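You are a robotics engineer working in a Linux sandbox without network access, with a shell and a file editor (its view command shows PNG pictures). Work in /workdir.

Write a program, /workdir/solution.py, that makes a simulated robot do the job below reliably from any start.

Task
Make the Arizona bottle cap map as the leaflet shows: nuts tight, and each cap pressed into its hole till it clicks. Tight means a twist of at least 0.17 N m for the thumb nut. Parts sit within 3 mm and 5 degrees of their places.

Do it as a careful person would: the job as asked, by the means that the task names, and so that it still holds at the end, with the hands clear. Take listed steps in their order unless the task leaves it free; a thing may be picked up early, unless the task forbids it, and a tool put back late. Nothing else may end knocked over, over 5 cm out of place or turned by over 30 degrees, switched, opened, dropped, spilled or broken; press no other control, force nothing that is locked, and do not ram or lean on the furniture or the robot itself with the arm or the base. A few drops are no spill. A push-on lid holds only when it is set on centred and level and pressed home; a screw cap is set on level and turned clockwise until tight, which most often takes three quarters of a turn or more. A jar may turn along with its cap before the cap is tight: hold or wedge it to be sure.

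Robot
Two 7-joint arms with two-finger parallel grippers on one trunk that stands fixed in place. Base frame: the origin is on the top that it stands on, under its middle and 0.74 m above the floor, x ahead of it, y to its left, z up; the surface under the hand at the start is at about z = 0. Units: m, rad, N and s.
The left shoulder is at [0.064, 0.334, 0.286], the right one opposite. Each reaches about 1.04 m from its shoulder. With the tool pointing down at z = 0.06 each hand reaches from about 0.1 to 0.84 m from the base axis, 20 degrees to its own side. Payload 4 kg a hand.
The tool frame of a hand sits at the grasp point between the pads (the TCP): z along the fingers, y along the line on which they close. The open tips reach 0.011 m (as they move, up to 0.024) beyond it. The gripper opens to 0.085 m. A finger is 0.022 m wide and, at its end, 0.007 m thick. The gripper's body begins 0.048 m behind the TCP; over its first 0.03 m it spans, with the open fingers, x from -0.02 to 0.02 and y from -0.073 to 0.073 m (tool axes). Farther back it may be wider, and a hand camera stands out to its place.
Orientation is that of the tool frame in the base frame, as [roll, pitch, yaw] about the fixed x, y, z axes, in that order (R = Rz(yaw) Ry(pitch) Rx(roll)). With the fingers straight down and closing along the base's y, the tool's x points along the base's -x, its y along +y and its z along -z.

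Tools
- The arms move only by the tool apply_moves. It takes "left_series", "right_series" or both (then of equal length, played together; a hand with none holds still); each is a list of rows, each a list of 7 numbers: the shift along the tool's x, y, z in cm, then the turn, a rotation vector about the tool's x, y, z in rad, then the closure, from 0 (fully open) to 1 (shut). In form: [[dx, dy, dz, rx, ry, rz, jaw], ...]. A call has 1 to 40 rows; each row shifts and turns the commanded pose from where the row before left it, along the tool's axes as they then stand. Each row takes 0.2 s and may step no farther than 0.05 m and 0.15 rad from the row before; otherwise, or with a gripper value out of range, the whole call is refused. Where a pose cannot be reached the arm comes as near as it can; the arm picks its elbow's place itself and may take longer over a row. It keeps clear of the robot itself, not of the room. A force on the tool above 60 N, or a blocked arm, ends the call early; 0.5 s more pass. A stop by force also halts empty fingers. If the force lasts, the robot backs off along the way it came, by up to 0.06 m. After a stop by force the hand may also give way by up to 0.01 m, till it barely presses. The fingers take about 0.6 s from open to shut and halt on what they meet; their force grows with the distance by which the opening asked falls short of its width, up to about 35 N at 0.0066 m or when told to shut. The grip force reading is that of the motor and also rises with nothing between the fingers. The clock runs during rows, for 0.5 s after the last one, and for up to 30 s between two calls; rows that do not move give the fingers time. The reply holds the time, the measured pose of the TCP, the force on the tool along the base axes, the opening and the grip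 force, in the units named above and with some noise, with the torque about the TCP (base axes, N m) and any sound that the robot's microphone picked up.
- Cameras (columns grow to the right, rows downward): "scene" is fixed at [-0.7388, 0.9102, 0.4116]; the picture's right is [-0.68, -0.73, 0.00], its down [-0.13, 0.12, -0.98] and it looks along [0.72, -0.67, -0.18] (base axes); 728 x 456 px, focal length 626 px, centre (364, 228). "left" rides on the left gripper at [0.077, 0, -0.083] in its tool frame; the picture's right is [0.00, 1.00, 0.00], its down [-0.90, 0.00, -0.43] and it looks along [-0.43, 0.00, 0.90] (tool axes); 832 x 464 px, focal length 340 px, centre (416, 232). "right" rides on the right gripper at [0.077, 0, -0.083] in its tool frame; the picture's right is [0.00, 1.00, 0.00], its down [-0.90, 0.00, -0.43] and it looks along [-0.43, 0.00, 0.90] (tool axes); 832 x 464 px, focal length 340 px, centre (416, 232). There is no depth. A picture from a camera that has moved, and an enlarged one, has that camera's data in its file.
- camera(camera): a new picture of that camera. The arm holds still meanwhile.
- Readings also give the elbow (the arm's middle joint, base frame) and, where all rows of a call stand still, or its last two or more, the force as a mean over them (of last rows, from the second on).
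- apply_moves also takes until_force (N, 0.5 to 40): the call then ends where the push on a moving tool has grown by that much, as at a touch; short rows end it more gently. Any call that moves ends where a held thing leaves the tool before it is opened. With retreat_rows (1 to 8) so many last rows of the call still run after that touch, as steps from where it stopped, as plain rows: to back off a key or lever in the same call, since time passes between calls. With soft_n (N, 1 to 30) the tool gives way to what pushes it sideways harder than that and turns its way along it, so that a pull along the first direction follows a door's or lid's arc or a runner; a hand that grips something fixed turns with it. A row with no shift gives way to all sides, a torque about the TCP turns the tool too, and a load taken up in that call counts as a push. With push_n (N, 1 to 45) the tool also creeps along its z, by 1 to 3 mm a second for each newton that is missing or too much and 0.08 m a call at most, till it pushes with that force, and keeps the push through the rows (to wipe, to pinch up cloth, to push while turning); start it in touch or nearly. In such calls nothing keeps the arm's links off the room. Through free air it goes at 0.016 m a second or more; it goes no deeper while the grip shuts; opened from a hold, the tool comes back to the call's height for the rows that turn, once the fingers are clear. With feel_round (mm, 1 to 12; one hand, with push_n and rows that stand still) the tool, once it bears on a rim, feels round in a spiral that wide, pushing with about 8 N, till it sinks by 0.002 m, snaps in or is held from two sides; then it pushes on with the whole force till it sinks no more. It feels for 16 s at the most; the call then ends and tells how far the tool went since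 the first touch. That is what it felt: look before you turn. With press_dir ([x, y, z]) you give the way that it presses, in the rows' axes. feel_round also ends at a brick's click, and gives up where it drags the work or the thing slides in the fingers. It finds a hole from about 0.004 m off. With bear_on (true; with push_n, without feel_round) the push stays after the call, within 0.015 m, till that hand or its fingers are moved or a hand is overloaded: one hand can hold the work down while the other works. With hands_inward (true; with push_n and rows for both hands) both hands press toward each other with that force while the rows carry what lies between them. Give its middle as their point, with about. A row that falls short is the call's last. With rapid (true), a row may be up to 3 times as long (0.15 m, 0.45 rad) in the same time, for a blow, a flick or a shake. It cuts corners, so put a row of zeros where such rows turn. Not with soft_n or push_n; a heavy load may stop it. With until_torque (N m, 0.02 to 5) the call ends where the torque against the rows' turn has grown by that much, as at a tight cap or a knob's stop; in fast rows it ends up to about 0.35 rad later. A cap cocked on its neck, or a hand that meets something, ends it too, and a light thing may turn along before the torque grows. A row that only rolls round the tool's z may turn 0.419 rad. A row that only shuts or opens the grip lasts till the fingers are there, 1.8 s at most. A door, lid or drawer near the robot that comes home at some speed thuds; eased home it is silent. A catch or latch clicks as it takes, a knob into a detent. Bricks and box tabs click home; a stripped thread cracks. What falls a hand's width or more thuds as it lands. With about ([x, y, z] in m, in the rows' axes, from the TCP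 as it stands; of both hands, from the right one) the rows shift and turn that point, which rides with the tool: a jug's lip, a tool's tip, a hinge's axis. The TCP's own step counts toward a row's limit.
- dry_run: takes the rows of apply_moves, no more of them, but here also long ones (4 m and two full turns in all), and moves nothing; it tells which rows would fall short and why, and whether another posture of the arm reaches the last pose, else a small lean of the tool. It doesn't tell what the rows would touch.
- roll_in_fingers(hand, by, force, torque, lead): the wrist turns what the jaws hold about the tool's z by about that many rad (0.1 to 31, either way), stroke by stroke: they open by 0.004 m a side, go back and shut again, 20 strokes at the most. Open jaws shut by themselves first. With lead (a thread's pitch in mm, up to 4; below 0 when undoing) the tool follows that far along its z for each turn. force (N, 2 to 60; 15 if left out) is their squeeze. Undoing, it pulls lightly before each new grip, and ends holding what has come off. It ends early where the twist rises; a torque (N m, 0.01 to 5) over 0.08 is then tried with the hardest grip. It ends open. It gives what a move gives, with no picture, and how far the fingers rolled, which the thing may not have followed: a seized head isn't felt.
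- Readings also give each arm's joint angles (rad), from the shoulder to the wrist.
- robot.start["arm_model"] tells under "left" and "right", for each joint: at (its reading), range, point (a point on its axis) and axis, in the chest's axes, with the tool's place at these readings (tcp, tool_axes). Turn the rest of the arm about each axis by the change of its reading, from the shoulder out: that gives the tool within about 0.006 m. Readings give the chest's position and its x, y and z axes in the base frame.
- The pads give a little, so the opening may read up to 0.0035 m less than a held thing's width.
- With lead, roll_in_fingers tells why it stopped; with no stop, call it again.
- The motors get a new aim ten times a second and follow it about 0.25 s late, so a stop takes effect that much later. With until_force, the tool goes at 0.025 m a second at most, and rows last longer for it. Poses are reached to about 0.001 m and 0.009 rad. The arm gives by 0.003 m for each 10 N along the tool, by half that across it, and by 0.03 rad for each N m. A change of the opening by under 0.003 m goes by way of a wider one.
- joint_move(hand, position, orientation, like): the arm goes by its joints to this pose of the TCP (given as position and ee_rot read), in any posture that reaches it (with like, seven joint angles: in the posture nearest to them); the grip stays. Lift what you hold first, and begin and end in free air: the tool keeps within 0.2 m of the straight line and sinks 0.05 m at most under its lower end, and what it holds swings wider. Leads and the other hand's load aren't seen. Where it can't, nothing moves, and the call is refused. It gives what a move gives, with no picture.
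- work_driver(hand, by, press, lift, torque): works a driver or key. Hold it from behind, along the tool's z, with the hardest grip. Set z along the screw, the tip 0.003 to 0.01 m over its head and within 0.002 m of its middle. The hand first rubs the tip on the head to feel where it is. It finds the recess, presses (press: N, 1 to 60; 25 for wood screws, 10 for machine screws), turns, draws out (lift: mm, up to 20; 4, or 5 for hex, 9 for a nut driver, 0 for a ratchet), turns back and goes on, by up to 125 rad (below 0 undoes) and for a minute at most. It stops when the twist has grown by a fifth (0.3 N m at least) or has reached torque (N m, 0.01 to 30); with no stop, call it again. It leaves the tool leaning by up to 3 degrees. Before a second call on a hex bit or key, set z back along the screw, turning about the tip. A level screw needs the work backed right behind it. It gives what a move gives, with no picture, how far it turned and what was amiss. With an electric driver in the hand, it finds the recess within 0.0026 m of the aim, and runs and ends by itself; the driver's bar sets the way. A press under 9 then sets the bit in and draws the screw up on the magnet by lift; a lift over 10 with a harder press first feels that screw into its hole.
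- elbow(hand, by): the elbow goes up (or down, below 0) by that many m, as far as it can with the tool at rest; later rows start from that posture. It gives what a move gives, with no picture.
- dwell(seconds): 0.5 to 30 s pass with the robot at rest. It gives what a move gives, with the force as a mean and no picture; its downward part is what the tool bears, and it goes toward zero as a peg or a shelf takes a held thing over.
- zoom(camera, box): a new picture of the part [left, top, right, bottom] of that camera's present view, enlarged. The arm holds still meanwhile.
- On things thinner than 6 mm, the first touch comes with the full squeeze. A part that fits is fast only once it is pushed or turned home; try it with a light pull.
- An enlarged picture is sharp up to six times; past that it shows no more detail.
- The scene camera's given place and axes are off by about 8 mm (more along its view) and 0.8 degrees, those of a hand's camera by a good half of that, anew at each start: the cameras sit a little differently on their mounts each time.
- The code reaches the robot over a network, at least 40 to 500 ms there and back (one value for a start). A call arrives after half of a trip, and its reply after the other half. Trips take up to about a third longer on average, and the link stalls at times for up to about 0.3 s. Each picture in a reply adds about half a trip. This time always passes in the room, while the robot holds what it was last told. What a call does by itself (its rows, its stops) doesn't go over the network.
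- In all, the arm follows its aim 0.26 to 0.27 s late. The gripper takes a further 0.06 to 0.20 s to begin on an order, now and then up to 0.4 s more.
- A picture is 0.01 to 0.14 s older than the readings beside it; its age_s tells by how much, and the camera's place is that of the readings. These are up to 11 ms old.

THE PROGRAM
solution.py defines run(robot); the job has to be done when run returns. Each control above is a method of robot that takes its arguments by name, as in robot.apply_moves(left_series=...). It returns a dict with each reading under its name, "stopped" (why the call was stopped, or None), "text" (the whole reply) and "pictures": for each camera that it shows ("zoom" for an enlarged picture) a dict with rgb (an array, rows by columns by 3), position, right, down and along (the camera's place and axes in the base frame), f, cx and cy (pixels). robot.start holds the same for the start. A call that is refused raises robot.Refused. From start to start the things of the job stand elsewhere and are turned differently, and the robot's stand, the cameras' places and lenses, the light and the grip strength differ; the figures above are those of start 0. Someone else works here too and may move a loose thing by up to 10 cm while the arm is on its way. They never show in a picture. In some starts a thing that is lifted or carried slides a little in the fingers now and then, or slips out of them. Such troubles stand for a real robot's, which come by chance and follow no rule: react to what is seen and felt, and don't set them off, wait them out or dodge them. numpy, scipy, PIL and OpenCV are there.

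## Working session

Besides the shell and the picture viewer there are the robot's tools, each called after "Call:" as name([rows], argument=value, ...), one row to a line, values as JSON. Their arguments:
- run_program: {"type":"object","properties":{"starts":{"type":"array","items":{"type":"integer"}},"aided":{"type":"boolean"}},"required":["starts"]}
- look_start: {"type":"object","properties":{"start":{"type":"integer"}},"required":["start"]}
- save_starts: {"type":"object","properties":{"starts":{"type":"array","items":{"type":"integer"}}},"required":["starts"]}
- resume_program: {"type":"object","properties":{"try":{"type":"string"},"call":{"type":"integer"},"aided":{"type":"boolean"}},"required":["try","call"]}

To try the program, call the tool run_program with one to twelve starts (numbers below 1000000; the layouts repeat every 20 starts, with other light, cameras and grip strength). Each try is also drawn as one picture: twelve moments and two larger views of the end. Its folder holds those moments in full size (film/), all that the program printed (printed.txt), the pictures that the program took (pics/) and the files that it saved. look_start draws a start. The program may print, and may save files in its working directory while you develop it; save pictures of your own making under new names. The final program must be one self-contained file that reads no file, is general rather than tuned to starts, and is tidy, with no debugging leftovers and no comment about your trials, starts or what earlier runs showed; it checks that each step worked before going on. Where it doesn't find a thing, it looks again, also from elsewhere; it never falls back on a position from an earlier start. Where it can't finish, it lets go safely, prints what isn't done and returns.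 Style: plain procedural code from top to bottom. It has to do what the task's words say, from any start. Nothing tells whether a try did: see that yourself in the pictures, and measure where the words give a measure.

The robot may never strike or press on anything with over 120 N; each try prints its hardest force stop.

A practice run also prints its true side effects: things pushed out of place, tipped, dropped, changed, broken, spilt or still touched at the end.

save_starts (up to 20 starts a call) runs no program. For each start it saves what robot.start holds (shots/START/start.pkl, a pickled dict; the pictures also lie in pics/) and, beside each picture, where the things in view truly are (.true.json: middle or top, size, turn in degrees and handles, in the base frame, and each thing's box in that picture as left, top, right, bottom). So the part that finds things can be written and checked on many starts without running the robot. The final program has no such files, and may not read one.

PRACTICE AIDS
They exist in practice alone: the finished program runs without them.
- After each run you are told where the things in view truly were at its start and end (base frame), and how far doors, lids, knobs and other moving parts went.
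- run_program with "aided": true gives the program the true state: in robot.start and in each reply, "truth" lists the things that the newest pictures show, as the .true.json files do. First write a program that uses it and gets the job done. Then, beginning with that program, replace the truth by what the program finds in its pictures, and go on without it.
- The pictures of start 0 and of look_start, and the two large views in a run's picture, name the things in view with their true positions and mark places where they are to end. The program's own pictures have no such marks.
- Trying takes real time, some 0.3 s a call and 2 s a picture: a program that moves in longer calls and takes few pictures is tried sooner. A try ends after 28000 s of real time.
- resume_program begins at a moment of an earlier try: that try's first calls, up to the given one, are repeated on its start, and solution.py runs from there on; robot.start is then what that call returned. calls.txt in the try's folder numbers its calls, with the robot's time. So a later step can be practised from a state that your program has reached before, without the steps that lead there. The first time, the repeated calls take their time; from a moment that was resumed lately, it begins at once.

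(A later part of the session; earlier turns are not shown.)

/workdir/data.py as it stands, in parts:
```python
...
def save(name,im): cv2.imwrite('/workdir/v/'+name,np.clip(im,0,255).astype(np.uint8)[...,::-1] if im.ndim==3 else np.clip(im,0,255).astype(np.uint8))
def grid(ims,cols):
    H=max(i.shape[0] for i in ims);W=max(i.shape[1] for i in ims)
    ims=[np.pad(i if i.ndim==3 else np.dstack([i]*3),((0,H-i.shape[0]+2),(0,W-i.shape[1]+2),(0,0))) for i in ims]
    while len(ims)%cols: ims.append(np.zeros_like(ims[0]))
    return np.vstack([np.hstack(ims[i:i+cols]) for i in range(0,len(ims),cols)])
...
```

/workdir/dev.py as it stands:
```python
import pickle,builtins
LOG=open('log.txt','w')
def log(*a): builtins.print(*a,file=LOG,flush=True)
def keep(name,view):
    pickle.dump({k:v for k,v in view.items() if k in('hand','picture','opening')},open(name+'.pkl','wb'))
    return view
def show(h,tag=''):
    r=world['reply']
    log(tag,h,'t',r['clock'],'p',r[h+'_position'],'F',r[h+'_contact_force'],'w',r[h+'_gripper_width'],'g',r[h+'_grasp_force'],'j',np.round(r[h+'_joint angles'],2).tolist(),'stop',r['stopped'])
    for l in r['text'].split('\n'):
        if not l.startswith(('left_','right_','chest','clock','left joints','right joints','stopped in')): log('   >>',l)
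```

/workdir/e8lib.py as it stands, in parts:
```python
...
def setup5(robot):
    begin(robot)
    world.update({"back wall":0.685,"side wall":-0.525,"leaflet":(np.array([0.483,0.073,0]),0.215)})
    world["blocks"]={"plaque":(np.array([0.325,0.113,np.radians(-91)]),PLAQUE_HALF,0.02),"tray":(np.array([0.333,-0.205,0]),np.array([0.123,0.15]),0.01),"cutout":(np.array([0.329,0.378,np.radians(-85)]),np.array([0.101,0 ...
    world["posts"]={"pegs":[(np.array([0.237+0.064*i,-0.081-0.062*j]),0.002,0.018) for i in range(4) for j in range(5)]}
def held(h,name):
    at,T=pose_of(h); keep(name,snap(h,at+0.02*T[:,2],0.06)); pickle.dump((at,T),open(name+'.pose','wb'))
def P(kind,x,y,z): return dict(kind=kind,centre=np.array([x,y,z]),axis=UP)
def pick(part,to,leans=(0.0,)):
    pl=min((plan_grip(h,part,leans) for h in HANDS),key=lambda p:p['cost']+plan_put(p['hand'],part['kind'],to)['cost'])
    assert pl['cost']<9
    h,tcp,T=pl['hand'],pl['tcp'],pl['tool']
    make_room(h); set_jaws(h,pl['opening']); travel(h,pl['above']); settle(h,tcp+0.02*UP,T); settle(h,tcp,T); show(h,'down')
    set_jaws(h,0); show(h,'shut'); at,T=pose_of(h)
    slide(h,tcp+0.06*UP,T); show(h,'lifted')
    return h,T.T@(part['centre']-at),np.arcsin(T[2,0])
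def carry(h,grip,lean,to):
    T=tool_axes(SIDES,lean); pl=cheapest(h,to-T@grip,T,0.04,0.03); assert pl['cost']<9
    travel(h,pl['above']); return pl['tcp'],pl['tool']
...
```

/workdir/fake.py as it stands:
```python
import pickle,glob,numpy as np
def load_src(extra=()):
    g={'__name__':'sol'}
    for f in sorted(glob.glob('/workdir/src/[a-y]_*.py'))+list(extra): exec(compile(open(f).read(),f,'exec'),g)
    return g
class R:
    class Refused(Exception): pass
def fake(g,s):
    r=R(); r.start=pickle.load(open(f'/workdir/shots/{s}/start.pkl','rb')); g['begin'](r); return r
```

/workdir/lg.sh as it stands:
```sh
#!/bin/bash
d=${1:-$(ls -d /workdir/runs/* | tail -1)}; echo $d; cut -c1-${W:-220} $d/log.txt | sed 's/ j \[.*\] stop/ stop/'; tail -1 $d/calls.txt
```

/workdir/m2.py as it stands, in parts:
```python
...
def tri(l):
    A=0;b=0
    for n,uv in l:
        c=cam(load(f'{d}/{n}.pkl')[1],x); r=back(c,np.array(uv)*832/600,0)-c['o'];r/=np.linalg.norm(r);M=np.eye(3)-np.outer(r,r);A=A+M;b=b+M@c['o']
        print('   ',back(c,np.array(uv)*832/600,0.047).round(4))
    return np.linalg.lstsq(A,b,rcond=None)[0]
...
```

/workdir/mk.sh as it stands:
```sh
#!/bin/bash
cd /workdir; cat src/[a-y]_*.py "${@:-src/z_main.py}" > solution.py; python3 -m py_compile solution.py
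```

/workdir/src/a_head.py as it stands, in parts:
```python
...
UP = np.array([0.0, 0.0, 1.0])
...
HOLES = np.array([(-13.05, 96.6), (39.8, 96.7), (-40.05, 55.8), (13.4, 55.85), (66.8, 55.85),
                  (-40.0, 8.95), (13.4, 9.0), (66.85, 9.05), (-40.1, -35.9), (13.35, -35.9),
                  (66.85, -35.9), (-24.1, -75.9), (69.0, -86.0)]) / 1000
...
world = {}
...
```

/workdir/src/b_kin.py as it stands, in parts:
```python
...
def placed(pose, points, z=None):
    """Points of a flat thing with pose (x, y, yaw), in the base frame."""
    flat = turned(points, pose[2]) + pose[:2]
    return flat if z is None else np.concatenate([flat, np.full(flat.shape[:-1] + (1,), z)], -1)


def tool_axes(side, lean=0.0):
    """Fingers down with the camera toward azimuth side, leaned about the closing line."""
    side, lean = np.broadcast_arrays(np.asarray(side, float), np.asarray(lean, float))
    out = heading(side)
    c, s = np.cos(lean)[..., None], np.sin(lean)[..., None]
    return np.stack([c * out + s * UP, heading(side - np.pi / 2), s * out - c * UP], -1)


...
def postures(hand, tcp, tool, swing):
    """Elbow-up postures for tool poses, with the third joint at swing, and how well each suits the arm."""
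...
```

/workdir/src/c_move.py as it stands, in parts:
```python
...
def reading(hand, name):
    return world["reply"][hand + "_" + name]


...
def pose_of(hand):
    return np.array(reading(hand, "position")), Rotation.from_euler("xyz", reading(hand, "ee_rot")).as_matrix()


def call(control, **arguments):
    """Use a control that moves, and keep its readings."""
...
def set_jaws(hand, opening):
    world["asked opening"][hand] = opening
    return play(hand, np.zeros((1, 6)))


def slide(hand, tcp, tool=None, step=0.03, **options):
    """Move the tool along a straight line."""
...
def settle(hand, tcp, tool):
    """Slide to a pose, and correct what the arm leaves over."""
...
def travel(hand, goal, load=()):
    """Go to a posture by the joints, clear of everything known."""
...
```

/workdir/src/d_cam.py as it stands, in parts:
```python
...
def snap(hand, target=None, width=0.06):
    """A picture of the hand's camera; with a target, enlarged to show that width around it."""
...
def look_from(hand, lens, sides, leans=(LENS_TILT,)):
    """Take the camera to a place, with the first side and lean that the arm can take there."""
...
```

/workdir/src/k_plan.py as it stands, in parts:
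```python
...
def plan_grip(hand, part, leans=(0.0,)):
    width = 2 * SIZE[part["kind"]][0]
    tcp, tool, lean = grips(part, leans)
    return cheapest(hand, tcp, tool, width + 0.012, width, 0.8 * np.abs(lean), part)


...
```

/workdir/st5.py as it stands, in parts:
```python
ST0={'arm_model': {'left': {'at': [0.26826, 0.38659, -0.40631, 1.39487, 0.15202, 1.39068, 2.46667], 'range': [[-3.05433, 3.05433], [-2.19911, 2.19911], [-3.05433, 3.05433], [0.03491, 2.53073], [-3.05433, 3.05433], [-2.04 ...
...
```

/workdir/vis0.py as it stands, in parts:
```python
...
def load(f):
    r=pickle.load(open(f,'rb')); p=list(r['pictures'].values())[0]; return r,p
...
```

```bash
cd /workdir && python3 - <<'E'
from data import *
d='runs/016_start5/'
ims=[]
for n in ['nu1','nuo1','nur10','nur11','nur12','nud1']:
    ims.append(cv2.resize(pickle.load(open(d+n+'.pkl','rb'))['picture']['rgb'],None,fx=0.6,fy=0.6,interpolation=cv2.INTER_AREA))
f=sorted(glob.glob(d+'film/*'));print(f)
for k in (0,5,6): ims.append(cv2.resize(cv2.imread(f[k])[...,::-1],(499,312),interpolation=cv2.INTER_AREA))
save('a.png',grid(ims,3))
E
grep -n "roll_in\|joint_move" runs/016_start5/calls.txt | tail -12; cat runs/016_start5/printed.txt | cut -c1-300 | head
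```

```text
['runs/016_start5/film/00_166s.png', 'runs/016_start5/film/01_175s.png', 'runs/016_start5/film/02_187s.png', 'runs/016_start5/film/03_199s.png', 'runs/016_start5/film/04_211s.png', 'runs/016_start5/film/05_224s.png', 'runs/016_start5/film/06_224s.png', 'runs/016_start5/film/07_236s.png', 'runs/016_start5/film/08_290s.png', 'runs/016_start5/film/09_339s.png', 'runs/016_start5/film/10_397s.png', 'runs/016_start5/film/11_400s.png']
114:114 171.5 s joint_move
123:123 180.2 s joint_move
126:126 187.3 s joint_move
137:137 199.2 s joint_move
145:145 208.9 s roll_in_fingers
147:147 211.4 s roll_in_fingers
149:149 213.9 s roll_in_fingers
155:155 221.7 s joint_move
165:165 234.5 s joint_move
173:173 289.9 s roll_in_fingers
175:175 339.1 s roll_in_fingers
177:177 397.2 s roll_in_fingers
```

View /workdir/v/a.png

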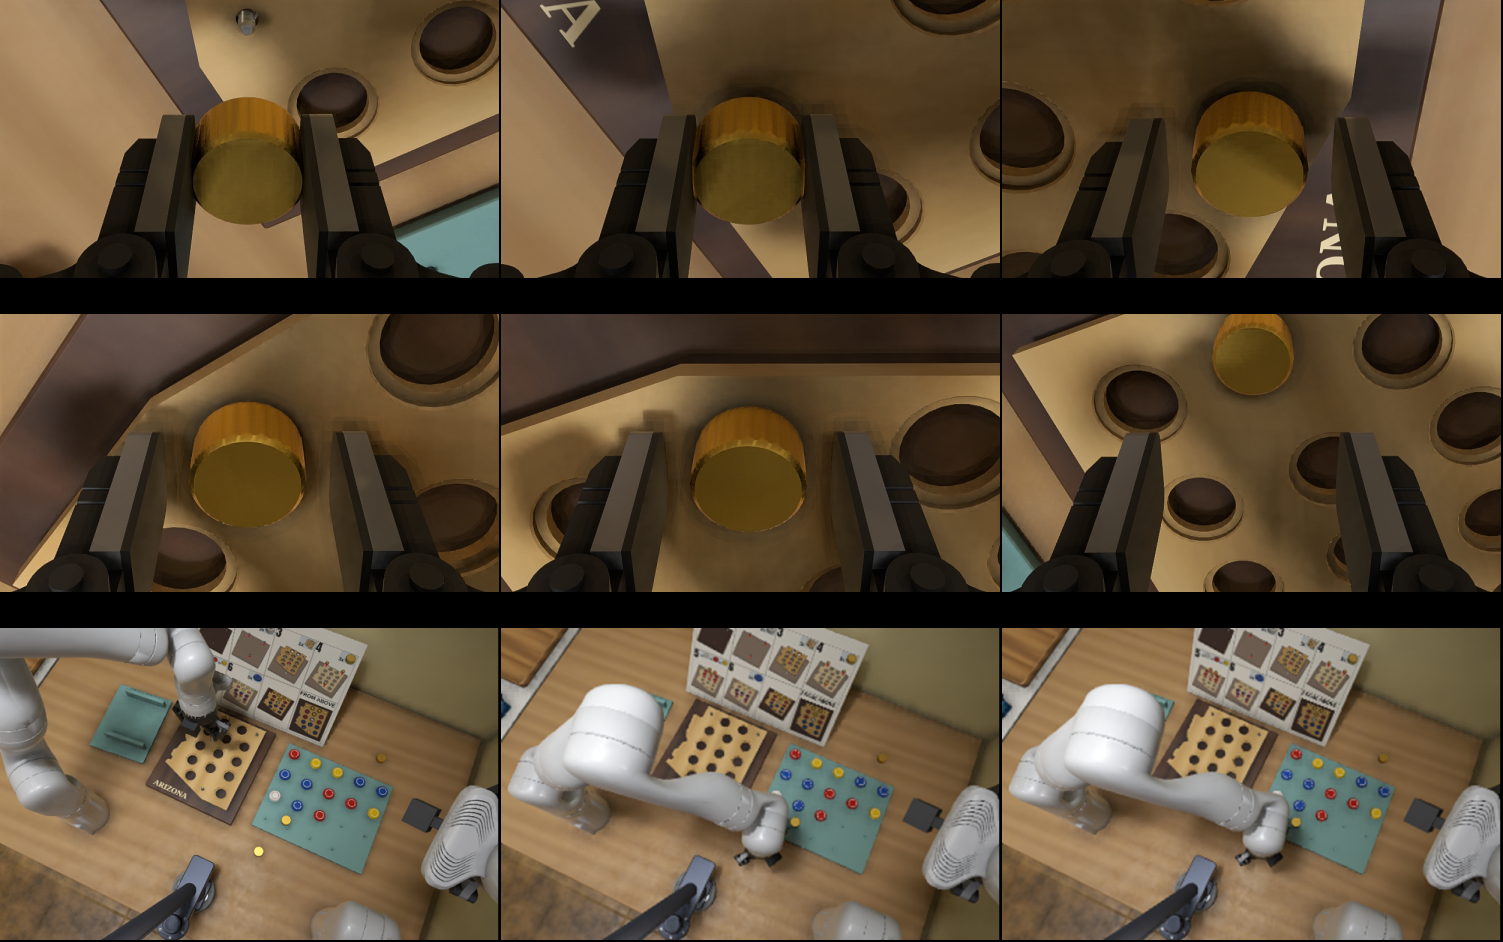

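```bash
cd /workdir && cat > e8.py <<'E'
MAP=np.array([0.3306456,0.11445518,-1.58371755])
def tr(h):
    r=world['robot'].camera(camera=h); log('truth',[(t['name'],t['centre'],t['yaw'],t.get('tilt')) for t in r['truth'] if abs(t['centre'][1]-0.11)<0.15]); return r['truth']
def run(robot):
    setup5(robot); world['blocks']['cutout']=(MAP,np.array([0.101,0.12]),0.038)
    world['asked opening'].update(left=0.038,right=0.03)
    h='left'; tr(h)
    for i in range(2):
        call('roll_in_fingers',hand=h,by=20,lead=1.0,torque=0.25,force=15); show(h,'roll'); log('M',reading(h,'moment')); tr(h)
        if world['reply']['stopped']: break
    set_jaws(h,0.04); slide(h,pose_of(h)[0]+0.07*UP); held(h,'nud'); T=tr(h)
    look_from(h,(0.33,0.11,0.3),np.radians([180,150,210])); keep('map',snap(h)); tr(h)
E
./mk.sh dev.py e8lib.py e8.py
```

```text
(no output)
```

Call:
resume_program(try="016_start5", call=177, aided=true)

```text
start 5: the program crashed; ended at 459 s after 5 calls; force stops 0; side effects: none; picture: runs/017_start5/film.png
truly, at the start (base frame, m): map plaque middle [0.325, 0.113, 0.024], turned -91.0 degrees; plywood state cutout middle [0.329, 0.378, 0.041], turned -85.0 degrees; spacer middle [0.262, -0.401, 0.006], turned -81.0 degrees; spacer middle [0.313, -0.27, 0.016], turned 101.0 degrees; spacer middle [0.586, -0.182, 0.006], turned -130.0 degrees; thumb nut middle [0.253, -0.132, 0.018], turned 137.0 degrees; thumb nut middle [0.153, -0.101, 0.008], turned -142.0 degrees; thumb nut middle [0.522, -0.298, 0.008], turned 142.0 degrees; yellow bottle cap middle [0.429, -0.143, 0.021], turned 0.0 degrees; yellow bottle cap middle [0.365, -0.329, 0.021], turned 0.0 degrees; red bottle cap middle [0.429, -0.081, 0.021], turned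 0.0 degrees; yellow bottle cap middle [0.429, -0.205, 0.021], turned 0.0 degrees; red bottle cap middle [0.301, -0.205, 0.021], turned 0.0 degrees; red bottle cap middle [0.365, -0.205, 0.021], turned 0.0 degrees; white bottle cap middle [0.301, -0.081, 0.021], turned 0.0 degrees; red bottle cap middle [0.365, -0.267, 0.021], turned 0.0 degrees
truly, at the end (base frame, m): map plaque middle [0.323, 0.115, 0.024], turned -91.0 degrees; plywood state cutout middle [0.328, 0.115, 0.035], turned -91.0 degrees; thumb nut middle [0.257, -0.152, 0.018], turned 142.0 degrees; thumb nut middle [0.231, 0.096, 0.045], turned -102.0 degrees; thumb nut middle [0.522, -0.298, 0.008], turned 142.0 degrees; yellow bottle cap middle [0.429, -0.143, 0.021], turned 0.0 degrees; yellow bottle cap middle [0.365, -0.329, 0.021], turned 0.0 degrees; red bottle cap middle [0.429, -0.081, 0.021], turned 0.0 degrees; yellow bottle cap middle [0.429, -0.205, 0.021], turned 0.0 degrees; red bottle cap middle [0.301, -0.205, 0.021], turned 0.0 degrees; red bottle cap middle [0.365, -0.205, 0.021], turned 0.0 degrees; white bottle cap middle [0.301, -0.081, 0.021], turned 0.0 degrees; red bottle cap middle [0.365, -0.267, 0.021], turned 0.0 degrees; blue bottle cap middle [0.365, -0.143, 0.021], turned 0.0 degrees; blue bottle cap middle [0.429, -0.329, 0.021], turned 0.0 degrees; blue bottle cap middle [0.429, -0.267, 0.021], turned 0.0 degrees
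Traceback (most recent call last):
  File "solution.py", line 568, in run
    set_jaws(h,0.04); slide(h,pose_of(h)[0]+0.07*UP); held(h,'nud'); T=tr(h)
                                                      ~~~~^^^^^^^^^
  File "solution.py", line 524, in held
    at,T=pose_of(h); keep(name,snap(h,at+0.02*T[:,2],0.06)); pickle.dump((at,T),open(name+'.pose','wb'))
                               ~~~~^^^^^^^^^^^^^^^^^^^^^^^
  File "solution.py", line 410, in snap
    whole = world["robot"].start["pictures"][hand]
            ~~~~~~~~~~~~~~~~~~~~~~~~~~~~~~~~^^^^^^
KeyError: 'left'
```

```bash
cd /workdir && W=420 ./lg.sh
```

```text
/workdir/runs/017_start5
truth [('map plaque', [0.324, 0.114, 0.024], -91.0, 0), ('plywood state cutout', [0.329, 0.115, 0.035], -91.0, 0), ('thumb nut', [0.232, 0.095, 0.047], -37.0, 0)]
roll left t 455.8 p [0.2317, 0.0961, 0.0688] F [0.7, -0.6, 0.8] w 0.0376 g 0.0 stop the twist at the wrist rose to the torque asked for
   >> fingers rolled: 7.889
   >> strokes: 6
   >> stopped: the twist at the wrist rose to the torque asked for
M [0.01, 0.01, 0.0]
truth [('map plaque', [0.323, 0.115, 0.024], -91.0, 0), ('plywood state cutout', [0.328, 0.115, 0.035], -91.0, 0), ('thumb nut', [0.231, 0.096, 0.045], -102.0, 0)]
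182 458.8 s apply_moves
```

```bash
cd /workdir
cat > e8.py <<'E'
MAP=np.array([0.328,0.1153,np.radians(-91.2)])
def tr(h):
    r=world['robot'].camera(camera=h); log('truth',[(t['name'],t['centre'],t['yaw'],t.get('tilt'),t['foot_top_z']) for t in r['truth'] if abs(t['centre'][1]-0.11)<0.15 and ('cap' in t['name'] or 'cut' in t['name'])]); return r['truth']
def run(robot):
    robot.start=dict(robot.start,pictures=ST0['pictures'])
    setup5(robot); world['blocks']['cutout']=(MAP,np.array([0.101,0.12]),0.038)
    world['asked opening'].update(left=0.04,right=0.03)
    for k,(xy,hole) in enumerate([((0.301,-0.081),6),((0.429,-0.081),5),((0.365,-0.081),9)]):
      try:
        part=P('cap',*xy,0.0212)
        to=placed(MAP,HOLES[hole],0.0412)
        h,grip,lean=pick(part,to+0.001*UP)
        top,T=carry(h,grip,lean,to+0.001*UP); top-=0.001*UP
        held(h,'ca%d'%k)
        settle(h,top+0.003*UP,T); show(h,'over'); held(h,'cao%d'%k)
        slide(h,top-0.008*UP,T,step=0.001,until_force=3); show(h,'on'); log('bottom',(pose_of(h)[0]+T@grip)[2]-0.0032); held(h,'cai%d'%k);tr(h)
        if k==1:
            slide(h,top-0.015*UP,T,step=0.001,until_force=25); show(h,'push'); log('bottom',(pose_of(h)[0]+T@grip)[2]-0.0032);tr(h)
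        set_jaws(h,0.04); slide(h,top+0.012*UP,T); held(h,'car%d'%k);tr(h)
        set_jaws(h,0.0 if k<2 else 0.012)
        for F in (10,20,30,40):
            slide(h,top-0.012*UP,T,step=0.001,until_force=F); show(h,'press%d'%F); log('tip',pose_of(h)[0][2]-0.0241)
            slide(h,top+0.008*UP,T); tr(h)
        set_jaws(h,0.04); held(h,'cap%d'%k); slide(h,top+0.06*UP,T)
      except Trouble as e: log(e)
E
./mk.sh dev.py st5.py e8lib.py e8.py
```

```text
(no output)
```

Call:
resume_program(try="017_start5", call=182, aided=true)

```text
start 5: the program ran to its end; ended at 640 s after 128 calls; force stops 0; side effects: none; picture: runs/018_start5/film.png
truly, at the start (base frame, m): map plaque middle [0.325, 0.113, 0.024], turned -91.0 degrees; plywood state cutout middle [0.329, 0.378, 0.041], turned -85.0 degrees; spacer middle [0.262, -0.401, 0.006], turned -81.0 degrees; spacer middle [0.313, -0.27, 0.016], turned 101.0 degrees; spacer middle [0.586, -0.182, 0.006], turned -130.0 degrees; thumb nut middle [0.253, -0.132, 0.018], turned 137.0 degrees; thumb nut middle [0.153, -0.101, 0.008], turned -142.0 degrees; thumb nut middle [0.522, -0.298, 0.008], turned 142.0 degrees; yellow bottle cap middle [0.429, -0.143, 0.021], turned 0.0 degrees; yellow bottle cap middle [0.365, -0.329, 0.021], turned 0.0 degrees; red bottle cap middle [0.429, -0.081, 0.021], turned 0.0 degrees; yellow bottle cap middle [0.429, -0.205, 0.021], turned 0.0 degrees; red bottle cap middle [0.301, -0.205, 0.021], turned 0.0 degrees; red bottle cap middle [0.365, -0.205, 0.021], turned 0.0 degrees; white bottle cap middle [0.301, -0.081, 0.021], turned 0.0 degrees; red bottle cap middle [0.365, -0.267, 0.021], turned 0.0 degrees
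truly, at the end (base frame, m): map plaque middle [0.323, 0.115, 0.024], turned -91.0 degrees; plywood state cutout middle [0.328, 0.115, 0.035], turned -92.0 degrees; thumb nut middle [0.262, -0.157, 0.018], turned 141.0 degrees; thumb nut middle [0.232, 0.096, 0.045], turned -102.0 degrees; thumb nut middle [0.522, -0.298, 0.008], turned 142.0 degrees; yellow bottle cap middle [0.434, -0.152, 0.021], turned -1.0 degrees; yellow bottle cap middle [0.367, -0.336, 0.021], turned -1.0 degrees; red bottle cap middle [0.436, -0.09, 0.021], turned 2.0 degrees; yellow bottle cap middle [0.433, -0.213, 0.021], turned -1.0 degrees; red bottle cap middle [0.305, -0.211, 0.021], turned -1.0 degrees; red bottle cap middle [0.369, -0.212, 0.021], turned -1.0 degrees; white bottle cap middle [0.308, -0.087, 0.021], turned -6.0 degrees; red bottle cap middle [0.368, -0.274, 0.021], turned -1.0 degrees; blue bottle cap middle [0.371, -0.15, 0.021], turned -1.0 degrees; blue bottle cap middle [0.431, -0.337, 0.021], turned -1.0 degrees; blue bottle cap middle [0.432, -0.275, 0.021], turned -1.0 degrees
```

```bash
cd /workdir && W=330 ./lg.sh | sed 's/stopped in row/row/; s/the force on the tool changed by as much.*/FORCE/; s/plywood state //; s/bottle //g'
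```

```text
/workdir/runs/018_start5
down left t 470.8 p [0.3007, -0.0806, 0.0448] F [0.1, 0.1, -0.6] w 0.0431 g 0.1 stop None
shut left t 476.5 p [0.3013, -0.0816, 0.0479] F [-1.1, 0.8, 6.4] w 0.0 g 11.4 stop None
lifted left t 477.6 p [0.3011, -0.0827, 0.0678] F [0.6, 0.2, 1.1] w 0.0 g 17.0 stop row 2 (left hand): the held thing left the tool; the commanded pose is now the measured one
over left t 483.6 p [0.3365, 0.1012, 0.07] F [0.1, -0.2, 0.6] w 0.0 g 17.0 stop None
on left t 486.7 p [0.338, 0.1006, 0.06] F [-0.1, 0.2, 0.2] w 0.0 g 17.2 stop None
bottom 0.030104995506487035
truth [('cutout', [0.328, 0.115, 0.035], -91.0, 0, [0.032, 0.038])]
truth [('cutout', [0.328, 0.115, 0.035], -91.0, 0, [0.032, 0.038])]
press10 left t 496.8 p [0.3374, 0.101, 0.0556] F [-0.2, 0.0, 0.0] w 0.0 g 17.4 stop None
tip 0.0315
truth [('cutout', [0.328, 0.115, 0.035], -91.0, 0, [0.032, 0.038])]
press20 left t 502.9 p [0.3377, 0.1011, 0.0551] F [-0.1, 0.7, 0.3] w 0.0 g 17.0 stop None
tip 0.031000000000000003
truth [('cutout', [0.328, 0.115, 0.035], -91.0, 0, [0.032, 0.038])]
press30 left t 508.7 p [0.3373, 0.1014, 0.0557] F [-0.1, -0.3, -0.3] w 0.0 g 16.4 stop None
tip 0.0316
truth [('cutout', [0.328, 0.115, 0.035], -91.0, 0, [0.032, 0.038])]
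press40 left t 514.9 p [0.3372, 0.1017, 0.0545] F [0.2, -1.1, -0.8] w 0.0 g 17.0 stop None
tip 0.0304
truth [('cutout', [0.328, 0.115, 0.035], -91.0, 0, [0.032, 0.038])]
down left t 530.4 p [0.429, -0.0809, 0.0445] F [0.0, 0.2, 0.3] w 0.0427 g 0.1 stop None
shut left t 536.1 p [0.4295, -0.0824, 0.0477] F [-1.6, -0.5, 5.5] w 0.0 g 11.0 stop None
lifted left t 537.2 p [0.4306, -0.083, 0.0681] F [1.2, -1.1, 3.2] w 0.0 g 13.9 stop row 2 (left hand): the held thing left the tool; the commanded pose is now the measured one
over left t 544.0 p [0.3389, 0.1537, 0.0711] F [-0.1, -0.2, -0.2] w 0.0 g 14.5 stop None
on left t 547.4 p [0.3387, 0.1541, 0.0588] F [-0.2, 0.6, -0.1] w 0.0 g 14.2 stop None
bottom 0.029103209693573086
truth [('cutout', [0.328, 0.115, 0.035], -91.0, 0, [0.032, 0.038])]
push left t 550.0 p [0.3389, 0.1539, 0.0531] F [0.2, -0.6, 0.7] w 0.0 g 14.0 stop None
bottom 0.02340320969357309
truth [('cutout', [0.328, 0.115, 0.035], -91.0, 0, [0.032, 0.038])]
truth [('cutout', [0.328, 0.115, 0.035], -91.0, 0, [0.032, 0.038])]
press10 left t 560.6 p [0.339, 0.154, 0.0555] F [-0.2, 0.2, 0.4] w 0.0001 g 16.6 stop None
tip 0.0314
truth [('cutout', [0.328, 0.115, 0.035], -91.0, 0, [0.032, 0.038])]
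press20 left t 566.7 p [0.3388, 0.1542, 0.0546] F [-1.1, -0.9, 0.3] w 0.0001 g 16.7 stop None
tip 0.030500000000000003
truth [('cutout', [0.328, 0.115, 0.035], -91.0, 0, [0.032, 0.038])]
press30 left t 572.7 p [0.3388, 0.1537, 0.0546] F [0.1, -0.2, 0.0] w 0.0001 g 17.2 stop None
tip 0.030500000000000003
truth [('cutout', [0.328, 0.115, 0.035], -91.0, 0, [0.032, 0.038])]
press40 left t 578.6 p [0.3392, 0.1542, 0.0556] F [0.9, -0.3, 0.0] w 0.0001 g 17.2 stop None
tip 0.0315
truth [('cutout', [0.328, 0.115, 0.035], -91.0, 0, [0.032, 0.038])]
down left t 593.4 p [0.366, -0.0818, 0.0441] F [0.1, 0.3, 0.7] w 0.0427 g 0.1 stop None
shut left t 599.0 p [0.3665, -0.0829, 0.0479] F [-0.9, -0.1, 5.9] w 0.0 g 11.3 stop None
lifted left t 600.1 p [0.3661, -0.0837, 0.0676] F [2.0, -2.1, 4.1] w 0.0 g 15.6 stop row 2 (left hand): the held thing left the tool; the commanded pose is now the measured one
over left t 606.6 p [0.2937, 0.0998, 0.0709] F [0.5, 0.1, 0.2] w 0.0 g 15.2 stop None
on left t 609.9 p [0.2926, 0.1003, 0.0602] F [0.0, -0.4, -0.3] w 0.0 g 15.0 stop None
bottom 0.030320307297116315
truth [('cutout', [0.328, 0.115, 0.035], -91.0, 0, [0.032, 0.038])]
truth [('cutout', [0.328, 0.115, 0.035], -91.0, 0, [0.032, 0.038])]
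press10 left t 620.1 p [0.2928, 0.1005, 0.0619] F [-1.4, -0.5, 2.8] w 0.0116 g 0.1 stop row 24 (left hand): FORCE
tip 0.0378
truth [('cutout', [0.328, 0.115, 0.035], -91.0, 0, [0.032, 0.038])]
press20 left t 626.0 p [0.2948, 0.0982, 0.0602] F [1.3, -0.9, 12.6] w 0.0133 g 0.7 stop None
tip 0.03609999999999999
truth [('cutout', [0.328, 0.115, 0.035], -91.0, 0, [0.032, 0.038])]
press30 left t 630.9 p [0.2922, 0.1018, 0.0595] F [-2.1, 2.9, 10.4] w 0.0121 g 0.4 stop None
tip 0.0354
truth [('cutout', [0.328, 0.115, 0.035], -91.0, 0, [0.032, 0.038])]
press40 left t 635.9 p [0.2934, 0.0992, 0.0609] F [1.9, 0.7, 11.4] w 0.0122 g 0.5 stop None
tip 0.0368
truth [('cutout', [0.328, 0.115, 0.035], -92.0, 0, [0.032, 0.038])]
310 639.7 s apply_moves
```

```bash
cd /workdir
ls runs/004_start5/*.pkl | tr '\n' ' '; python3 - <<'E'
from data import *
ims=[]
for n in ['c0','c1','c2','c3']:
    try:
        r=pickle.load(open('runs/004_start5/'+n+'.pkl','rb')); p=list(r['pictures'].values())[0]; ims.append(p['rgb']); print(n,p['position'],p['along'],p['f'])
    except Exception as e: print(e)
save('a.png',grid(ims,2))
E
```

```text
runs/004_start5/c0.pkl runs/004_start5/c1.pkl runs/004_start5/c1z.pkl runs/004_start5/c2.pkl runs/004_start5/c2z.pkl runs/004_start5/c3.pkl runs/004_start5/capz.pkl runs/004_start5/f10.pkl runs/004_start5/f4.pkl runs/004_start5/f6.pkl runs/004_start5/f8.pkl runs/004_start5/k0.pkl runs/004_start5/k1.pkl runs/004_start5/k10.pkl runs/004_start5/k2.pkl runs/004_start5/k3.pkl runs/004_start5/k4.pkl runs/004_start5/k5.pkl runs/004_start5/k6.pkl runs/004_start5/k7.pkl runs/004_start5/k8.pkl runs/004_start5/k9.pkl runs/004_start5/n0.pkl runs/004_start5/n0z.pkl runs/004_start5/p0.pkl runs/004_start5/p1.pkl runs/004_start5/p1z.pkl runs/004_start5/s0.pkl runs/004_start5/s0z.pkl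 c0 [0.3311 0.3794 0.3314] [ 0.0022  0.0057 -1.    ] 339.5
c1 [0.3293 0.3804 0.2216] [ 0.0072  0.0028 -1.    ] 339.5
c2 [0.2615 0.3801 0.1702] [ 0.4251 -0.0025 -0.9051] 339.5
c3 [0.2337 0.3799 0.1608] [ 0.5978 -0.0029 -0.8016] 339.5
```

View /workdir/v/a.png

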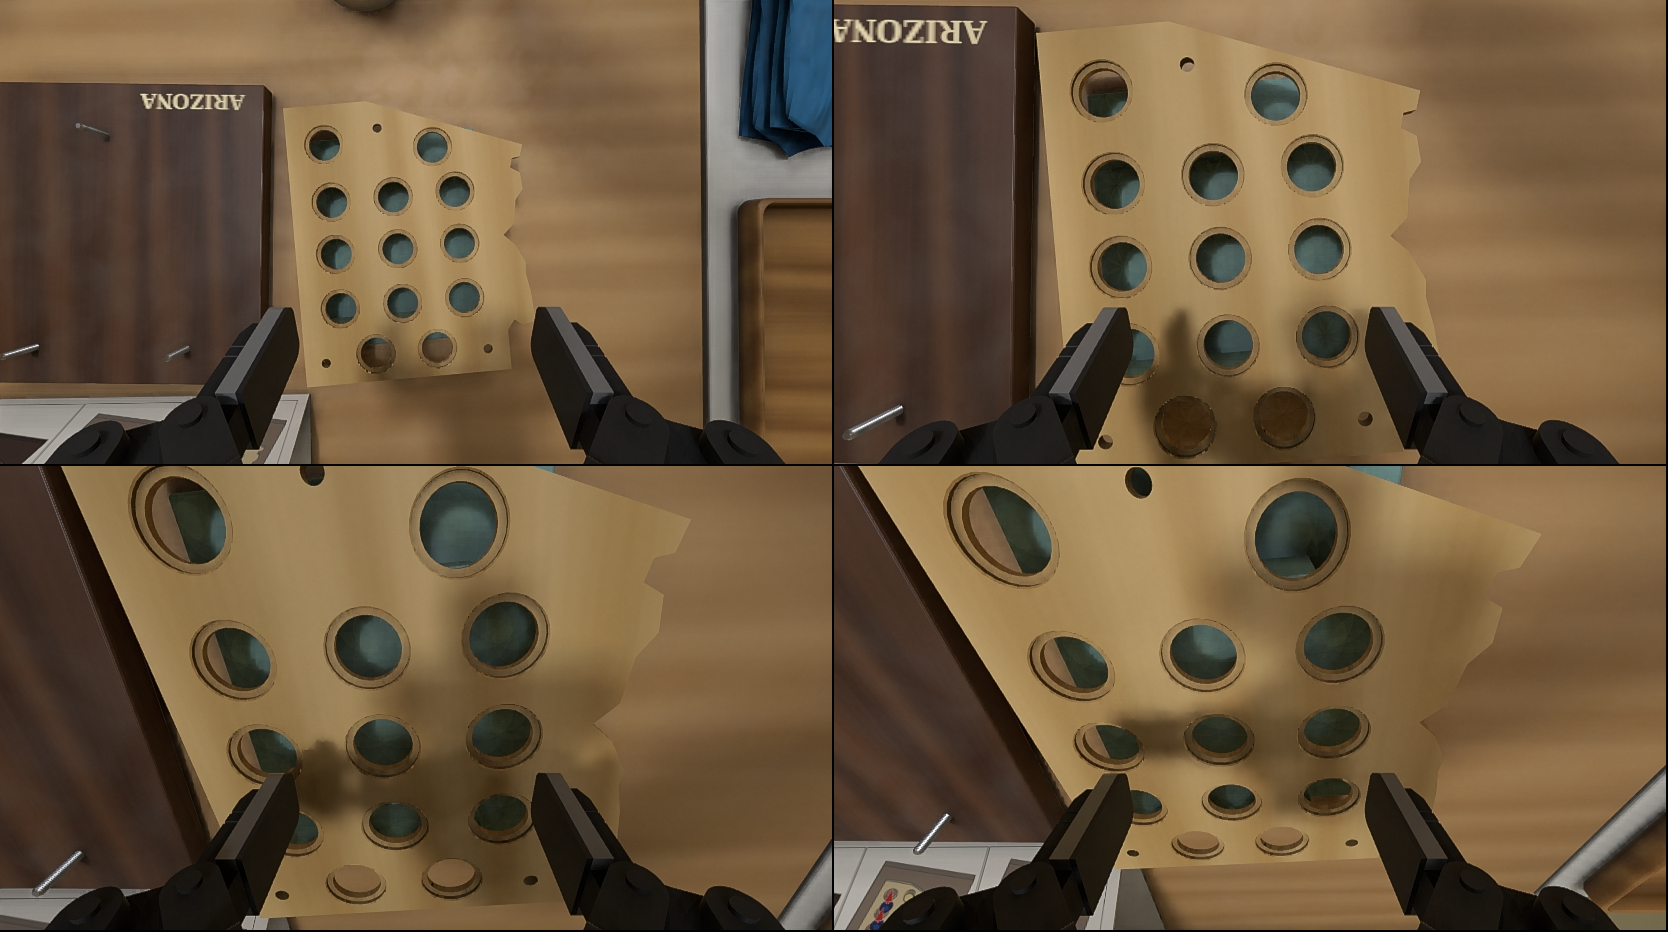

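```bash
cd /workdir && cat > e8.py <<'E'
MAP=np.array([0.328,0.1153,np.radians(-91.2)])
def tr(h):
    r=world['robot'].camera(camera=h); log('truth',[(t['name'],t['centre'],t['yaw'],t.get('tilt'),t['foot_top_z']) for t in r['truth'] if 'white' in t['name']]); return r['truth']
def run(robot):
    robot.start=dict(robot.start,pictures=ST0['pictures'])
    setup5(robot); world['blocks']['cutout']=(MAP,np.array([0.101,0.12]),0.038)
    world['asked opening'].update(left=0.04,right=0.03)
    h='left'; part=P('cap',0.301,-0.081,0.0212)
    set_jaws(h,0.085)
    T=tool_axes(np.pi,-0.55); q,a=postures(h,np.array([[0.27,-0.081,0.075]]),T[None],0.0); log(q,a); travel(h,q[0]); slide(h,np.array([0.27,-0.081,0.045]),T)
    keep('side',snap(h,part['centre'],0.03)); keep('side2',snap(h,np.array([0.365,-0.081,0.021]),0.04)); slide(h,np.array([0.27,-0.081,0.1]),T)
    pl=plan_grip(h,part); T=pl['tool']; set_jaws(h,0.044); travel(h,pl['above'])
    for k,z in enumerate((0.016,0.0172,0.018,0.0188,0.0196)):
        tcp=np.array([0.301,-0.081,z+0.0234])
        settle(h,tcp+0.02*UP,T); settle(h,tcp,T); show(h,'down %.4f'%z)
        set_jaws(h,0.034); show(h,'34')
        set_jaws(h,0.026); show(h,'26')
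        if reading(h,'gripper_width')>0.029:
            slide(h,tcp+0.012*UP,T); show(h,'lift'); held(h,'g%d'%k); tr(h); slide(h,tcp,T,step=0.002,until_force=3)
        set_jaws(h,0.044); slide(h,tcp+0.02*UP,T); tr(h)
E
./mk.sh dev.py st5.py e8lib.py e8.py
```

```text
(no output)
```

Call:
resume_program(try="017_start5", call=182, aided=true)

```text
start 5: the program ran to its end; ended at 538 s after 82 calls; force stops 0; side effects: none; picture: runs/019_start5/film.png
truly, at the start (base frame, m): map plaque middle [0.325, 0.113, 0.024], turned -91.0 degrees; plywood state cutout middle [0.329, 0.378, 0.041], turned -85.0 degrees; spacer middle [0.262, -0.401, 0.006], turned -81.0 degrees; spacer middle [0.313, -0.27, 0.016], turned 101.0 degrees; spacer middle [0.586, -0.182, 0.006], turned -130.0 degrees; thumb nut middle [0.253, -0.132, 0.018], turned 137.0 degrees; thumb nut middle [0.153, -0.101, 0.008], turned -142.0 degrees; thumb nut middle [0.522, -0.298, 0.008], turned 142.0 degrees; yellow bottle cap middle [0.429, -0.143, 0.021], turned 0.0 degrees; yellow bottle cap middle [0.365, -0.329, 0.021], turned 0.0 degrees; red bottle cap middle [0.429, -0.081, 0.021], turned 0.0 degrees; yellow bottle cap middle [0.429, -0.205, 0.021], turned 0.0 degrees; red bottle cap middle [0.301, -0.205, 0.021], turned 0.0 degrees; red bottle cap middle [0.365, -0.205, 0.021], turned 0.0 degrees; white bottle cap middle [0.301, -0.081, 0.021], turned 0.0 degrees; red bottle cap middle [0.365, -0.267, 0.021], turned 0.0 degrees
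truly, at the end (base frame, m): map plaque middle [0.323, 0.115, 0.024], turned -91.0 degrees; plywood state cutout middle [0.328, 0.115, 0.035], turned -91.0 degrees; thumb nut middle [0.257, -0.152, 0.018], turned 142.0 degrees; thumb nut middle [0.231, 0.096, 0.045], turned -102.0 degrees; thumb nut middle [0.522, -0.298, 0.008], turned 142.0 degrees; yellow bottle cap middle [0.429, -0.143, 0.021], turned 0.0 degrees; yellow bottle cap middle [0.365, -0.329, 0.021], turned 0.0 degrees; red bottle cap middle [0.429, -0.081, 0.021], turned 0.0 degrees; yellow bottle cap middle [0.429, -0.205, 0.021], turned 0.0 degrees; red bottle cap middle [0.301, -0.205, 0.021], turned 0.0 degrees; red bottle cap middle [0.365, -0.205, 0.021], turned 0.0 degrees; white bottle cap middle [0.3, -0.081, 0.021], turned 15.0 degrees; red bottle cap middle [0.365, -0.267, 0.021], turned 0.0 degrees; blue bottle cap middle [0.365, -0.143, 0.021], turned 0.0 degrees; blue bottle cap middle [0.429, -0.329, 0.021], turned 0.0 degrees; blue bottle cap middle [0.429, -0.267, 0.021], turned 0.0 degrees
```

```bash
cd /workdir && sed -i 's/; tail -1/ | sed "s\/stopped in row\/row\/; s\/the force on the tool changed by as much.*\/FORCE\/; s\/plywood state \/\/; s\/bottle \/\/g; s\/ stop None\/\/"; tail -1/' lg.sh && W=200 ./lg.sh && cat > sh.py <<'E'
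import sys
from data import *
d=sys.argv[1]; d=sorted(glob.glob('/workdir/runs/*'))[-1] if d=='.' else d
cols=int(sys.argv[2]);f=float(sys.argv[3]);ims=[]
for n in sys.argv[4:]:
  for fn in sorted(glob.glob(f'{d}/{n}.pkl')):
    im=cv2.resize(pickle.load(open(fn,'rb'))['picture']['rgb'],None,fx=f,fy=f,interpolation=cv2.INTER_AREA); cv2.putText(im,fn.split('/')[-1][:-4],(3,12),0,0.45,(0,255,0),1); ims.append(im)
save('a.png',grid(ims,cols))
E
python3 sh.py . 2 0.8 side side2 g0 g2
```

```text
/workdir/runs/019_start5
[[1.45130853 0.67469307 0.         1.96385366 0.96913249 0.68105561
  0.86376824]] [0.14536987]
down 0.0160 left t 478.9 p [0.3013, -0.0809, 0.0391] F [0.4, 1.5, 1.1] w 0.0443 g 0.0
34 left t 480.0 p [0.3015, -0.0813, 0.0392] F [0.8, 0.1, -1.1] w 0.0338 g 0.1
26 left t 481.6 p [0.3016, -0.0814, 0.0393] F [-0.2, 0.3, -0.2] w 0.0315 g 10.2
lift left t 482.5 p [0.3004, -0.0814, 0.0516] F [-0.2, -0.6, 0.4] w 0.0315 g 9.9
truth [('white cap', [0.3, -0.081, 0.033], 0.0, 1, [0.03, 0.037])]
truth [('white cap', [0.301, -0.08, 0.021], 0.0, 0, [0.018, 0.024])]
down 0.0172 left t 494.9 p [0.3008, -0.0812, 0.0407] F [0.9, 0.1, 0.4] w 0.0448 g 0.0
34 left t 495.9 p [0.3008, -0.0812, 0.0407] F [1.0, 0.4, -0.2] w 0.0336 g 0.1
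26 left t 497.2 p [0.3009, -0.0814, 0.0414] F [0.0, -0.3, 2.4] w 0.0309 g 9.2
lift left t 498.4 p [0.3, -0.08, 0.0494] F [-0.5, 0.2, -0.7] w 0.0258 g 0.0 stop row 1 (left hand): the held thing left the tool; the commanded
truth [('white cap', [0.301, -0.08, 0.021], 5.0, 0, [0.018, 0.024])]
truth [('white cap', [0.301, -0.08, 0.021], 5.0, 0, [0.018, 0.024])]
down 0.0180 left t 509.9 p [0.3012, -0.0813, 0.0411] F [-0.2, -0.8, 0.8] w 0.0439 g 0.1
34 left t 511.0 p [0.3013, -0.0814, 0.0411] F [0.3, -0.4, 0.0] w 0.0341 g 0.1
26 left t 512.1 p [0.3017, -0.0816, 0.0427] F [-0.4, 0.7, 2.6] w 0.0296 g 5.7
lift left t 513.6 p [0.3007, -0.0806, 0.0517] F [0.4, 0.1, 0.6] w 0.026 g 0.0 stop row 1 (left hand): the held thing left the tool; the command
truth [('white cap', [0.3, -0.081, 0.021], 13.0, 0, [0.018, 0.024])]
truth [('white cap', [0.3, -0.081, 0.021], 13.0, 0, [0.018, 0.024])]
down 0.0188 left t 524.6 p [0.2999, -0.0807, 0.0426] F [0.1, -0.7, -0.2] w 0.0441 g 0.1
34 left t 525.7 p [0.3009, -0.0803, 0.0428] F [0.5, 0.0, 0.4] w 0.0338 g 0.2
26 left t 526.8 p [0.3009, -0.0804, 0.043] F [-0.5, -1.5, 0.9] w 0.0275 g 2.4
truth [('white cap', [0.3, -0.081, 0.021], 14.0, 0, [0.018, 0.024])]
down 0.0196 left t 533.5 p [0.3007, -0.081, 0.0431] F [-0.3, 0.0, -0.1] w 0.0445 g 0.0
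34 left t 534.6 p [0.3009, -0.081, 0.0429] F [-0.3, -0.9, -0.2] w 0.0347 g 0.1
26 left t 535.7 p [0.3009, -0.081, 0.0429] F [-0.1, 0.1, -0.2] w 0.0275 g 2.1
truth [('white cap', [0.3, -0.081, 0.021], 15.0, 0, [0.018, 0.024])]
264 538.1 s camera
```

View /workdir/v/a.png

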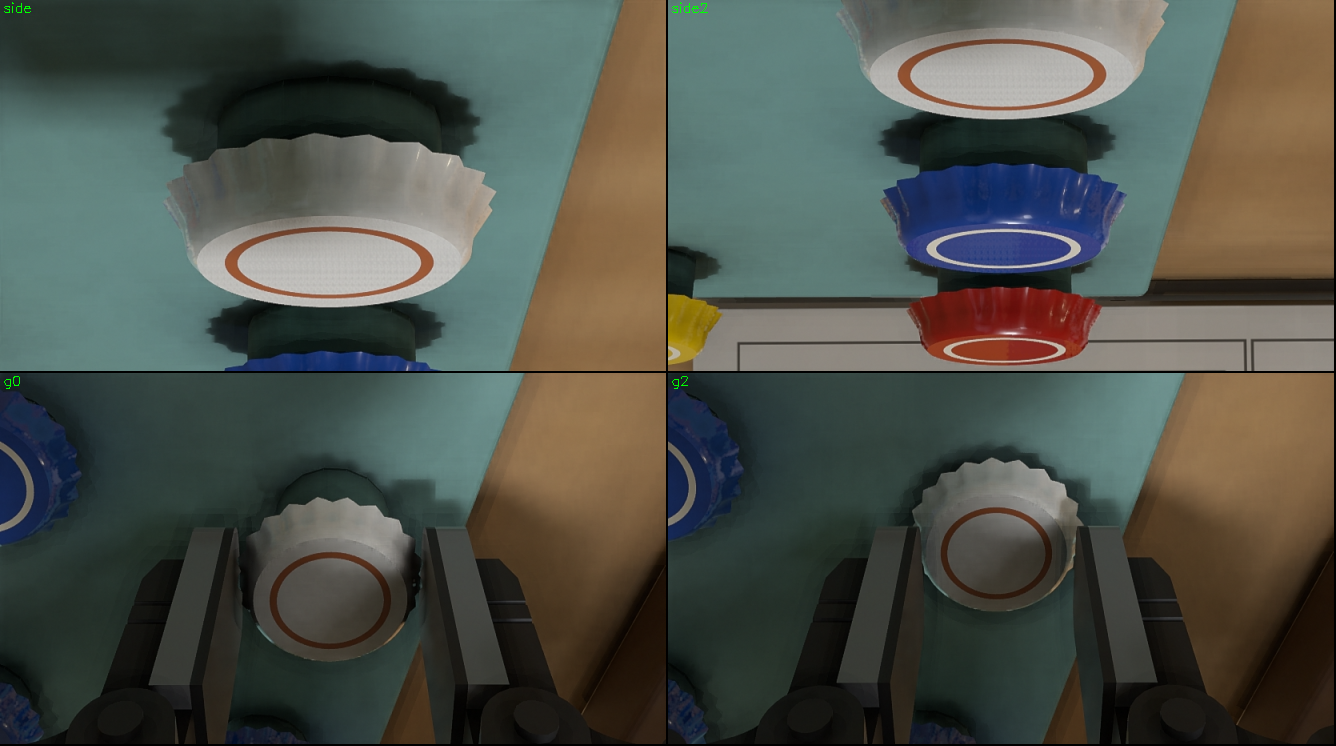

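```bash
cd /workdir
cat > e8.py <<'E'
MAP=np.array([0.328,0.1153,np.radians(-91.2)])
def tr(h,at):
    r=world['robot'].camera(camera=h); T=[t for t in r['truth'] if 'cap' in t['name'] and np.hypot(*(np.array(t['centre'][:2])-at[:2]))<0.03]
    log('truth',[(t['centre'],t['yaw'],t.get('tilt')) for t in T]); return T
def run(robot):
    robot.start=dict(robot.start,pictures=ST0['pictures'])
    setup5(robot); world['blocks']['cutout']=(MAP,np.array([0.101,0.12]),0.038)
    world['asked opening'].update(left=0.04,right=0.03)
    h='left'
    caps=[(0.301,-0.081),(0.365,-0.081),(0.429,-0.081),(0.429,-0.143),(0.365,-0.143),(0.365,-0.205),(0.301,-0.205)]
    for k,(z,w) in enumerate(((0.0195,0.026),(0.0195,0.0245),(0.0195,0.022),(0.021,0.025),(0.021,0.022),(0.0185,0.0245),(0.0185,0.0))):
        part=P('cap',*caps[k],0.0212)
        pl=plan_grip(h,part); T=pl['tool']; set_jaws(h,0.04); travel(h,pl['above'])
        tcp=np.array([*caps[k],z+0.0238])
        settle(h,tcp,T); log('== z',z,'w',w)
        set_jaws(h,w); show(h,'grip')
        slide(h,tcp+0.006*UP,T); show(h,'lift'); tr(h,tcp)
        if not world['reply']['stopped']:
            call('dwell',seconds=12); show(h,'dwell'); tr(h,tcp); held(h,'g%d'%k)
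            slide(h,tcp,T)
        set_jaws(h,0.04); slide(h,tcp+0.05*UP,T)
E
./mk.sh dev.py st5.py e8lib.py e8.py
```

```text
(no output)
```

Call:
resume_program(try="017_start5", call=182, aided=true)

```text
start 5: the program ran to its end; ended at 600 s after 92 calls; force stops 0; side effects: none; picture: runs/020_start5/film.png
truly, at the start (base frame, m): map plaque middle [0.325, 0.113, 0.024], turned -91.0 degrees; plywood state cutout middle [0.329, 0.378, 0.041], turned -85.0 degrees; spacer middle [0.262, -0.401, 0.006], turned -81.0 degrees; spacer middle [0.313, -0.27, 0.016], turned 101.0 degrees; spacer middle [0.586, -0.182, 0.006], turned -130.0 degrees; thumb nut middle [0.253, -0.132, 0.018], turned 137.0 degrees; thumb nut middle [0.153, -0.101, 0.008], turned -142.0 degrees; thumb nut middle [0.522, -0.298, 0.008], turned 142.0 degrees; yellow bottle cap middle [0.429, -0.143, 0.021], turned 0.0 degrees; yellow bottle cap middle [0.365, -0.329, 0.021], turned 0.0 degrees; red bottle cap middle [0.429, -0.081, 0.021], turned 0.0 degrees; yellow bottle cap middle [0.429, -0.205, 0.021], turned 0.0 degrees; red bottle cap middle [0.301, -0.205, 0.021], turned 0.0 degrees; red bottle cap middle [0.365, -0.205, 0.021], turned 0.0 degrees; white bottle cap middle [0.301, -0.081, 0.021], turned 0.0 degrees; red bottle cap middle [0.365, -0.267, 0.021], turned 0.0 degrees
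truly, at the end (base frame, m): map plaque middle [0.323, 0.115, 0.024], turned -91.0 degrees; plywood state cutout middle [0.328, 0.115, 0.035], turned -91.0 degrees; thumb nut middle [0.257, -0.152, 0.018], turned 142.0 degrees; thumb nut middle [0.231, 0.096, 0.045], turned -102.0 degrees; thumb nut middle [0.522, -0.298, 0.008], turned 142.0 degrees; yellow bottle cap middle [0.365, -0.329, 0.021], turned 0.0 degrees; yellow bottle cap middle [0.429, -0.205, 0.021], turned 0.0 degrees; red bottle cap middle [0.301, -0.204, 0.021], turned -10.0 degrees; red bottle cap middle [0.364, -0.204, 0.021], turned -10.0 degrees; white bottle cap middle [0.301, -0.081, 0.021], turned -2.0 degrees; red bottle cap middle [0.365, -0.267, 0.021], turned 0.0 degrees; blue bottle cap middle [0.364, -0.142, 0.021], turned -2.0 degrees; blue bottle cap middle [0.429, -0.329, 0.021], turned 0.0 degrees; blue bottle cap middle [0.429, -0.267, 0.021], turned 0.0 degrees; blue bottle cap middle [0.364, -0.081, 0.021], turned 6.0 degrees; blue bottle cap middle [0.301, -0.143, 0.021], turned 0.0 degrees
```

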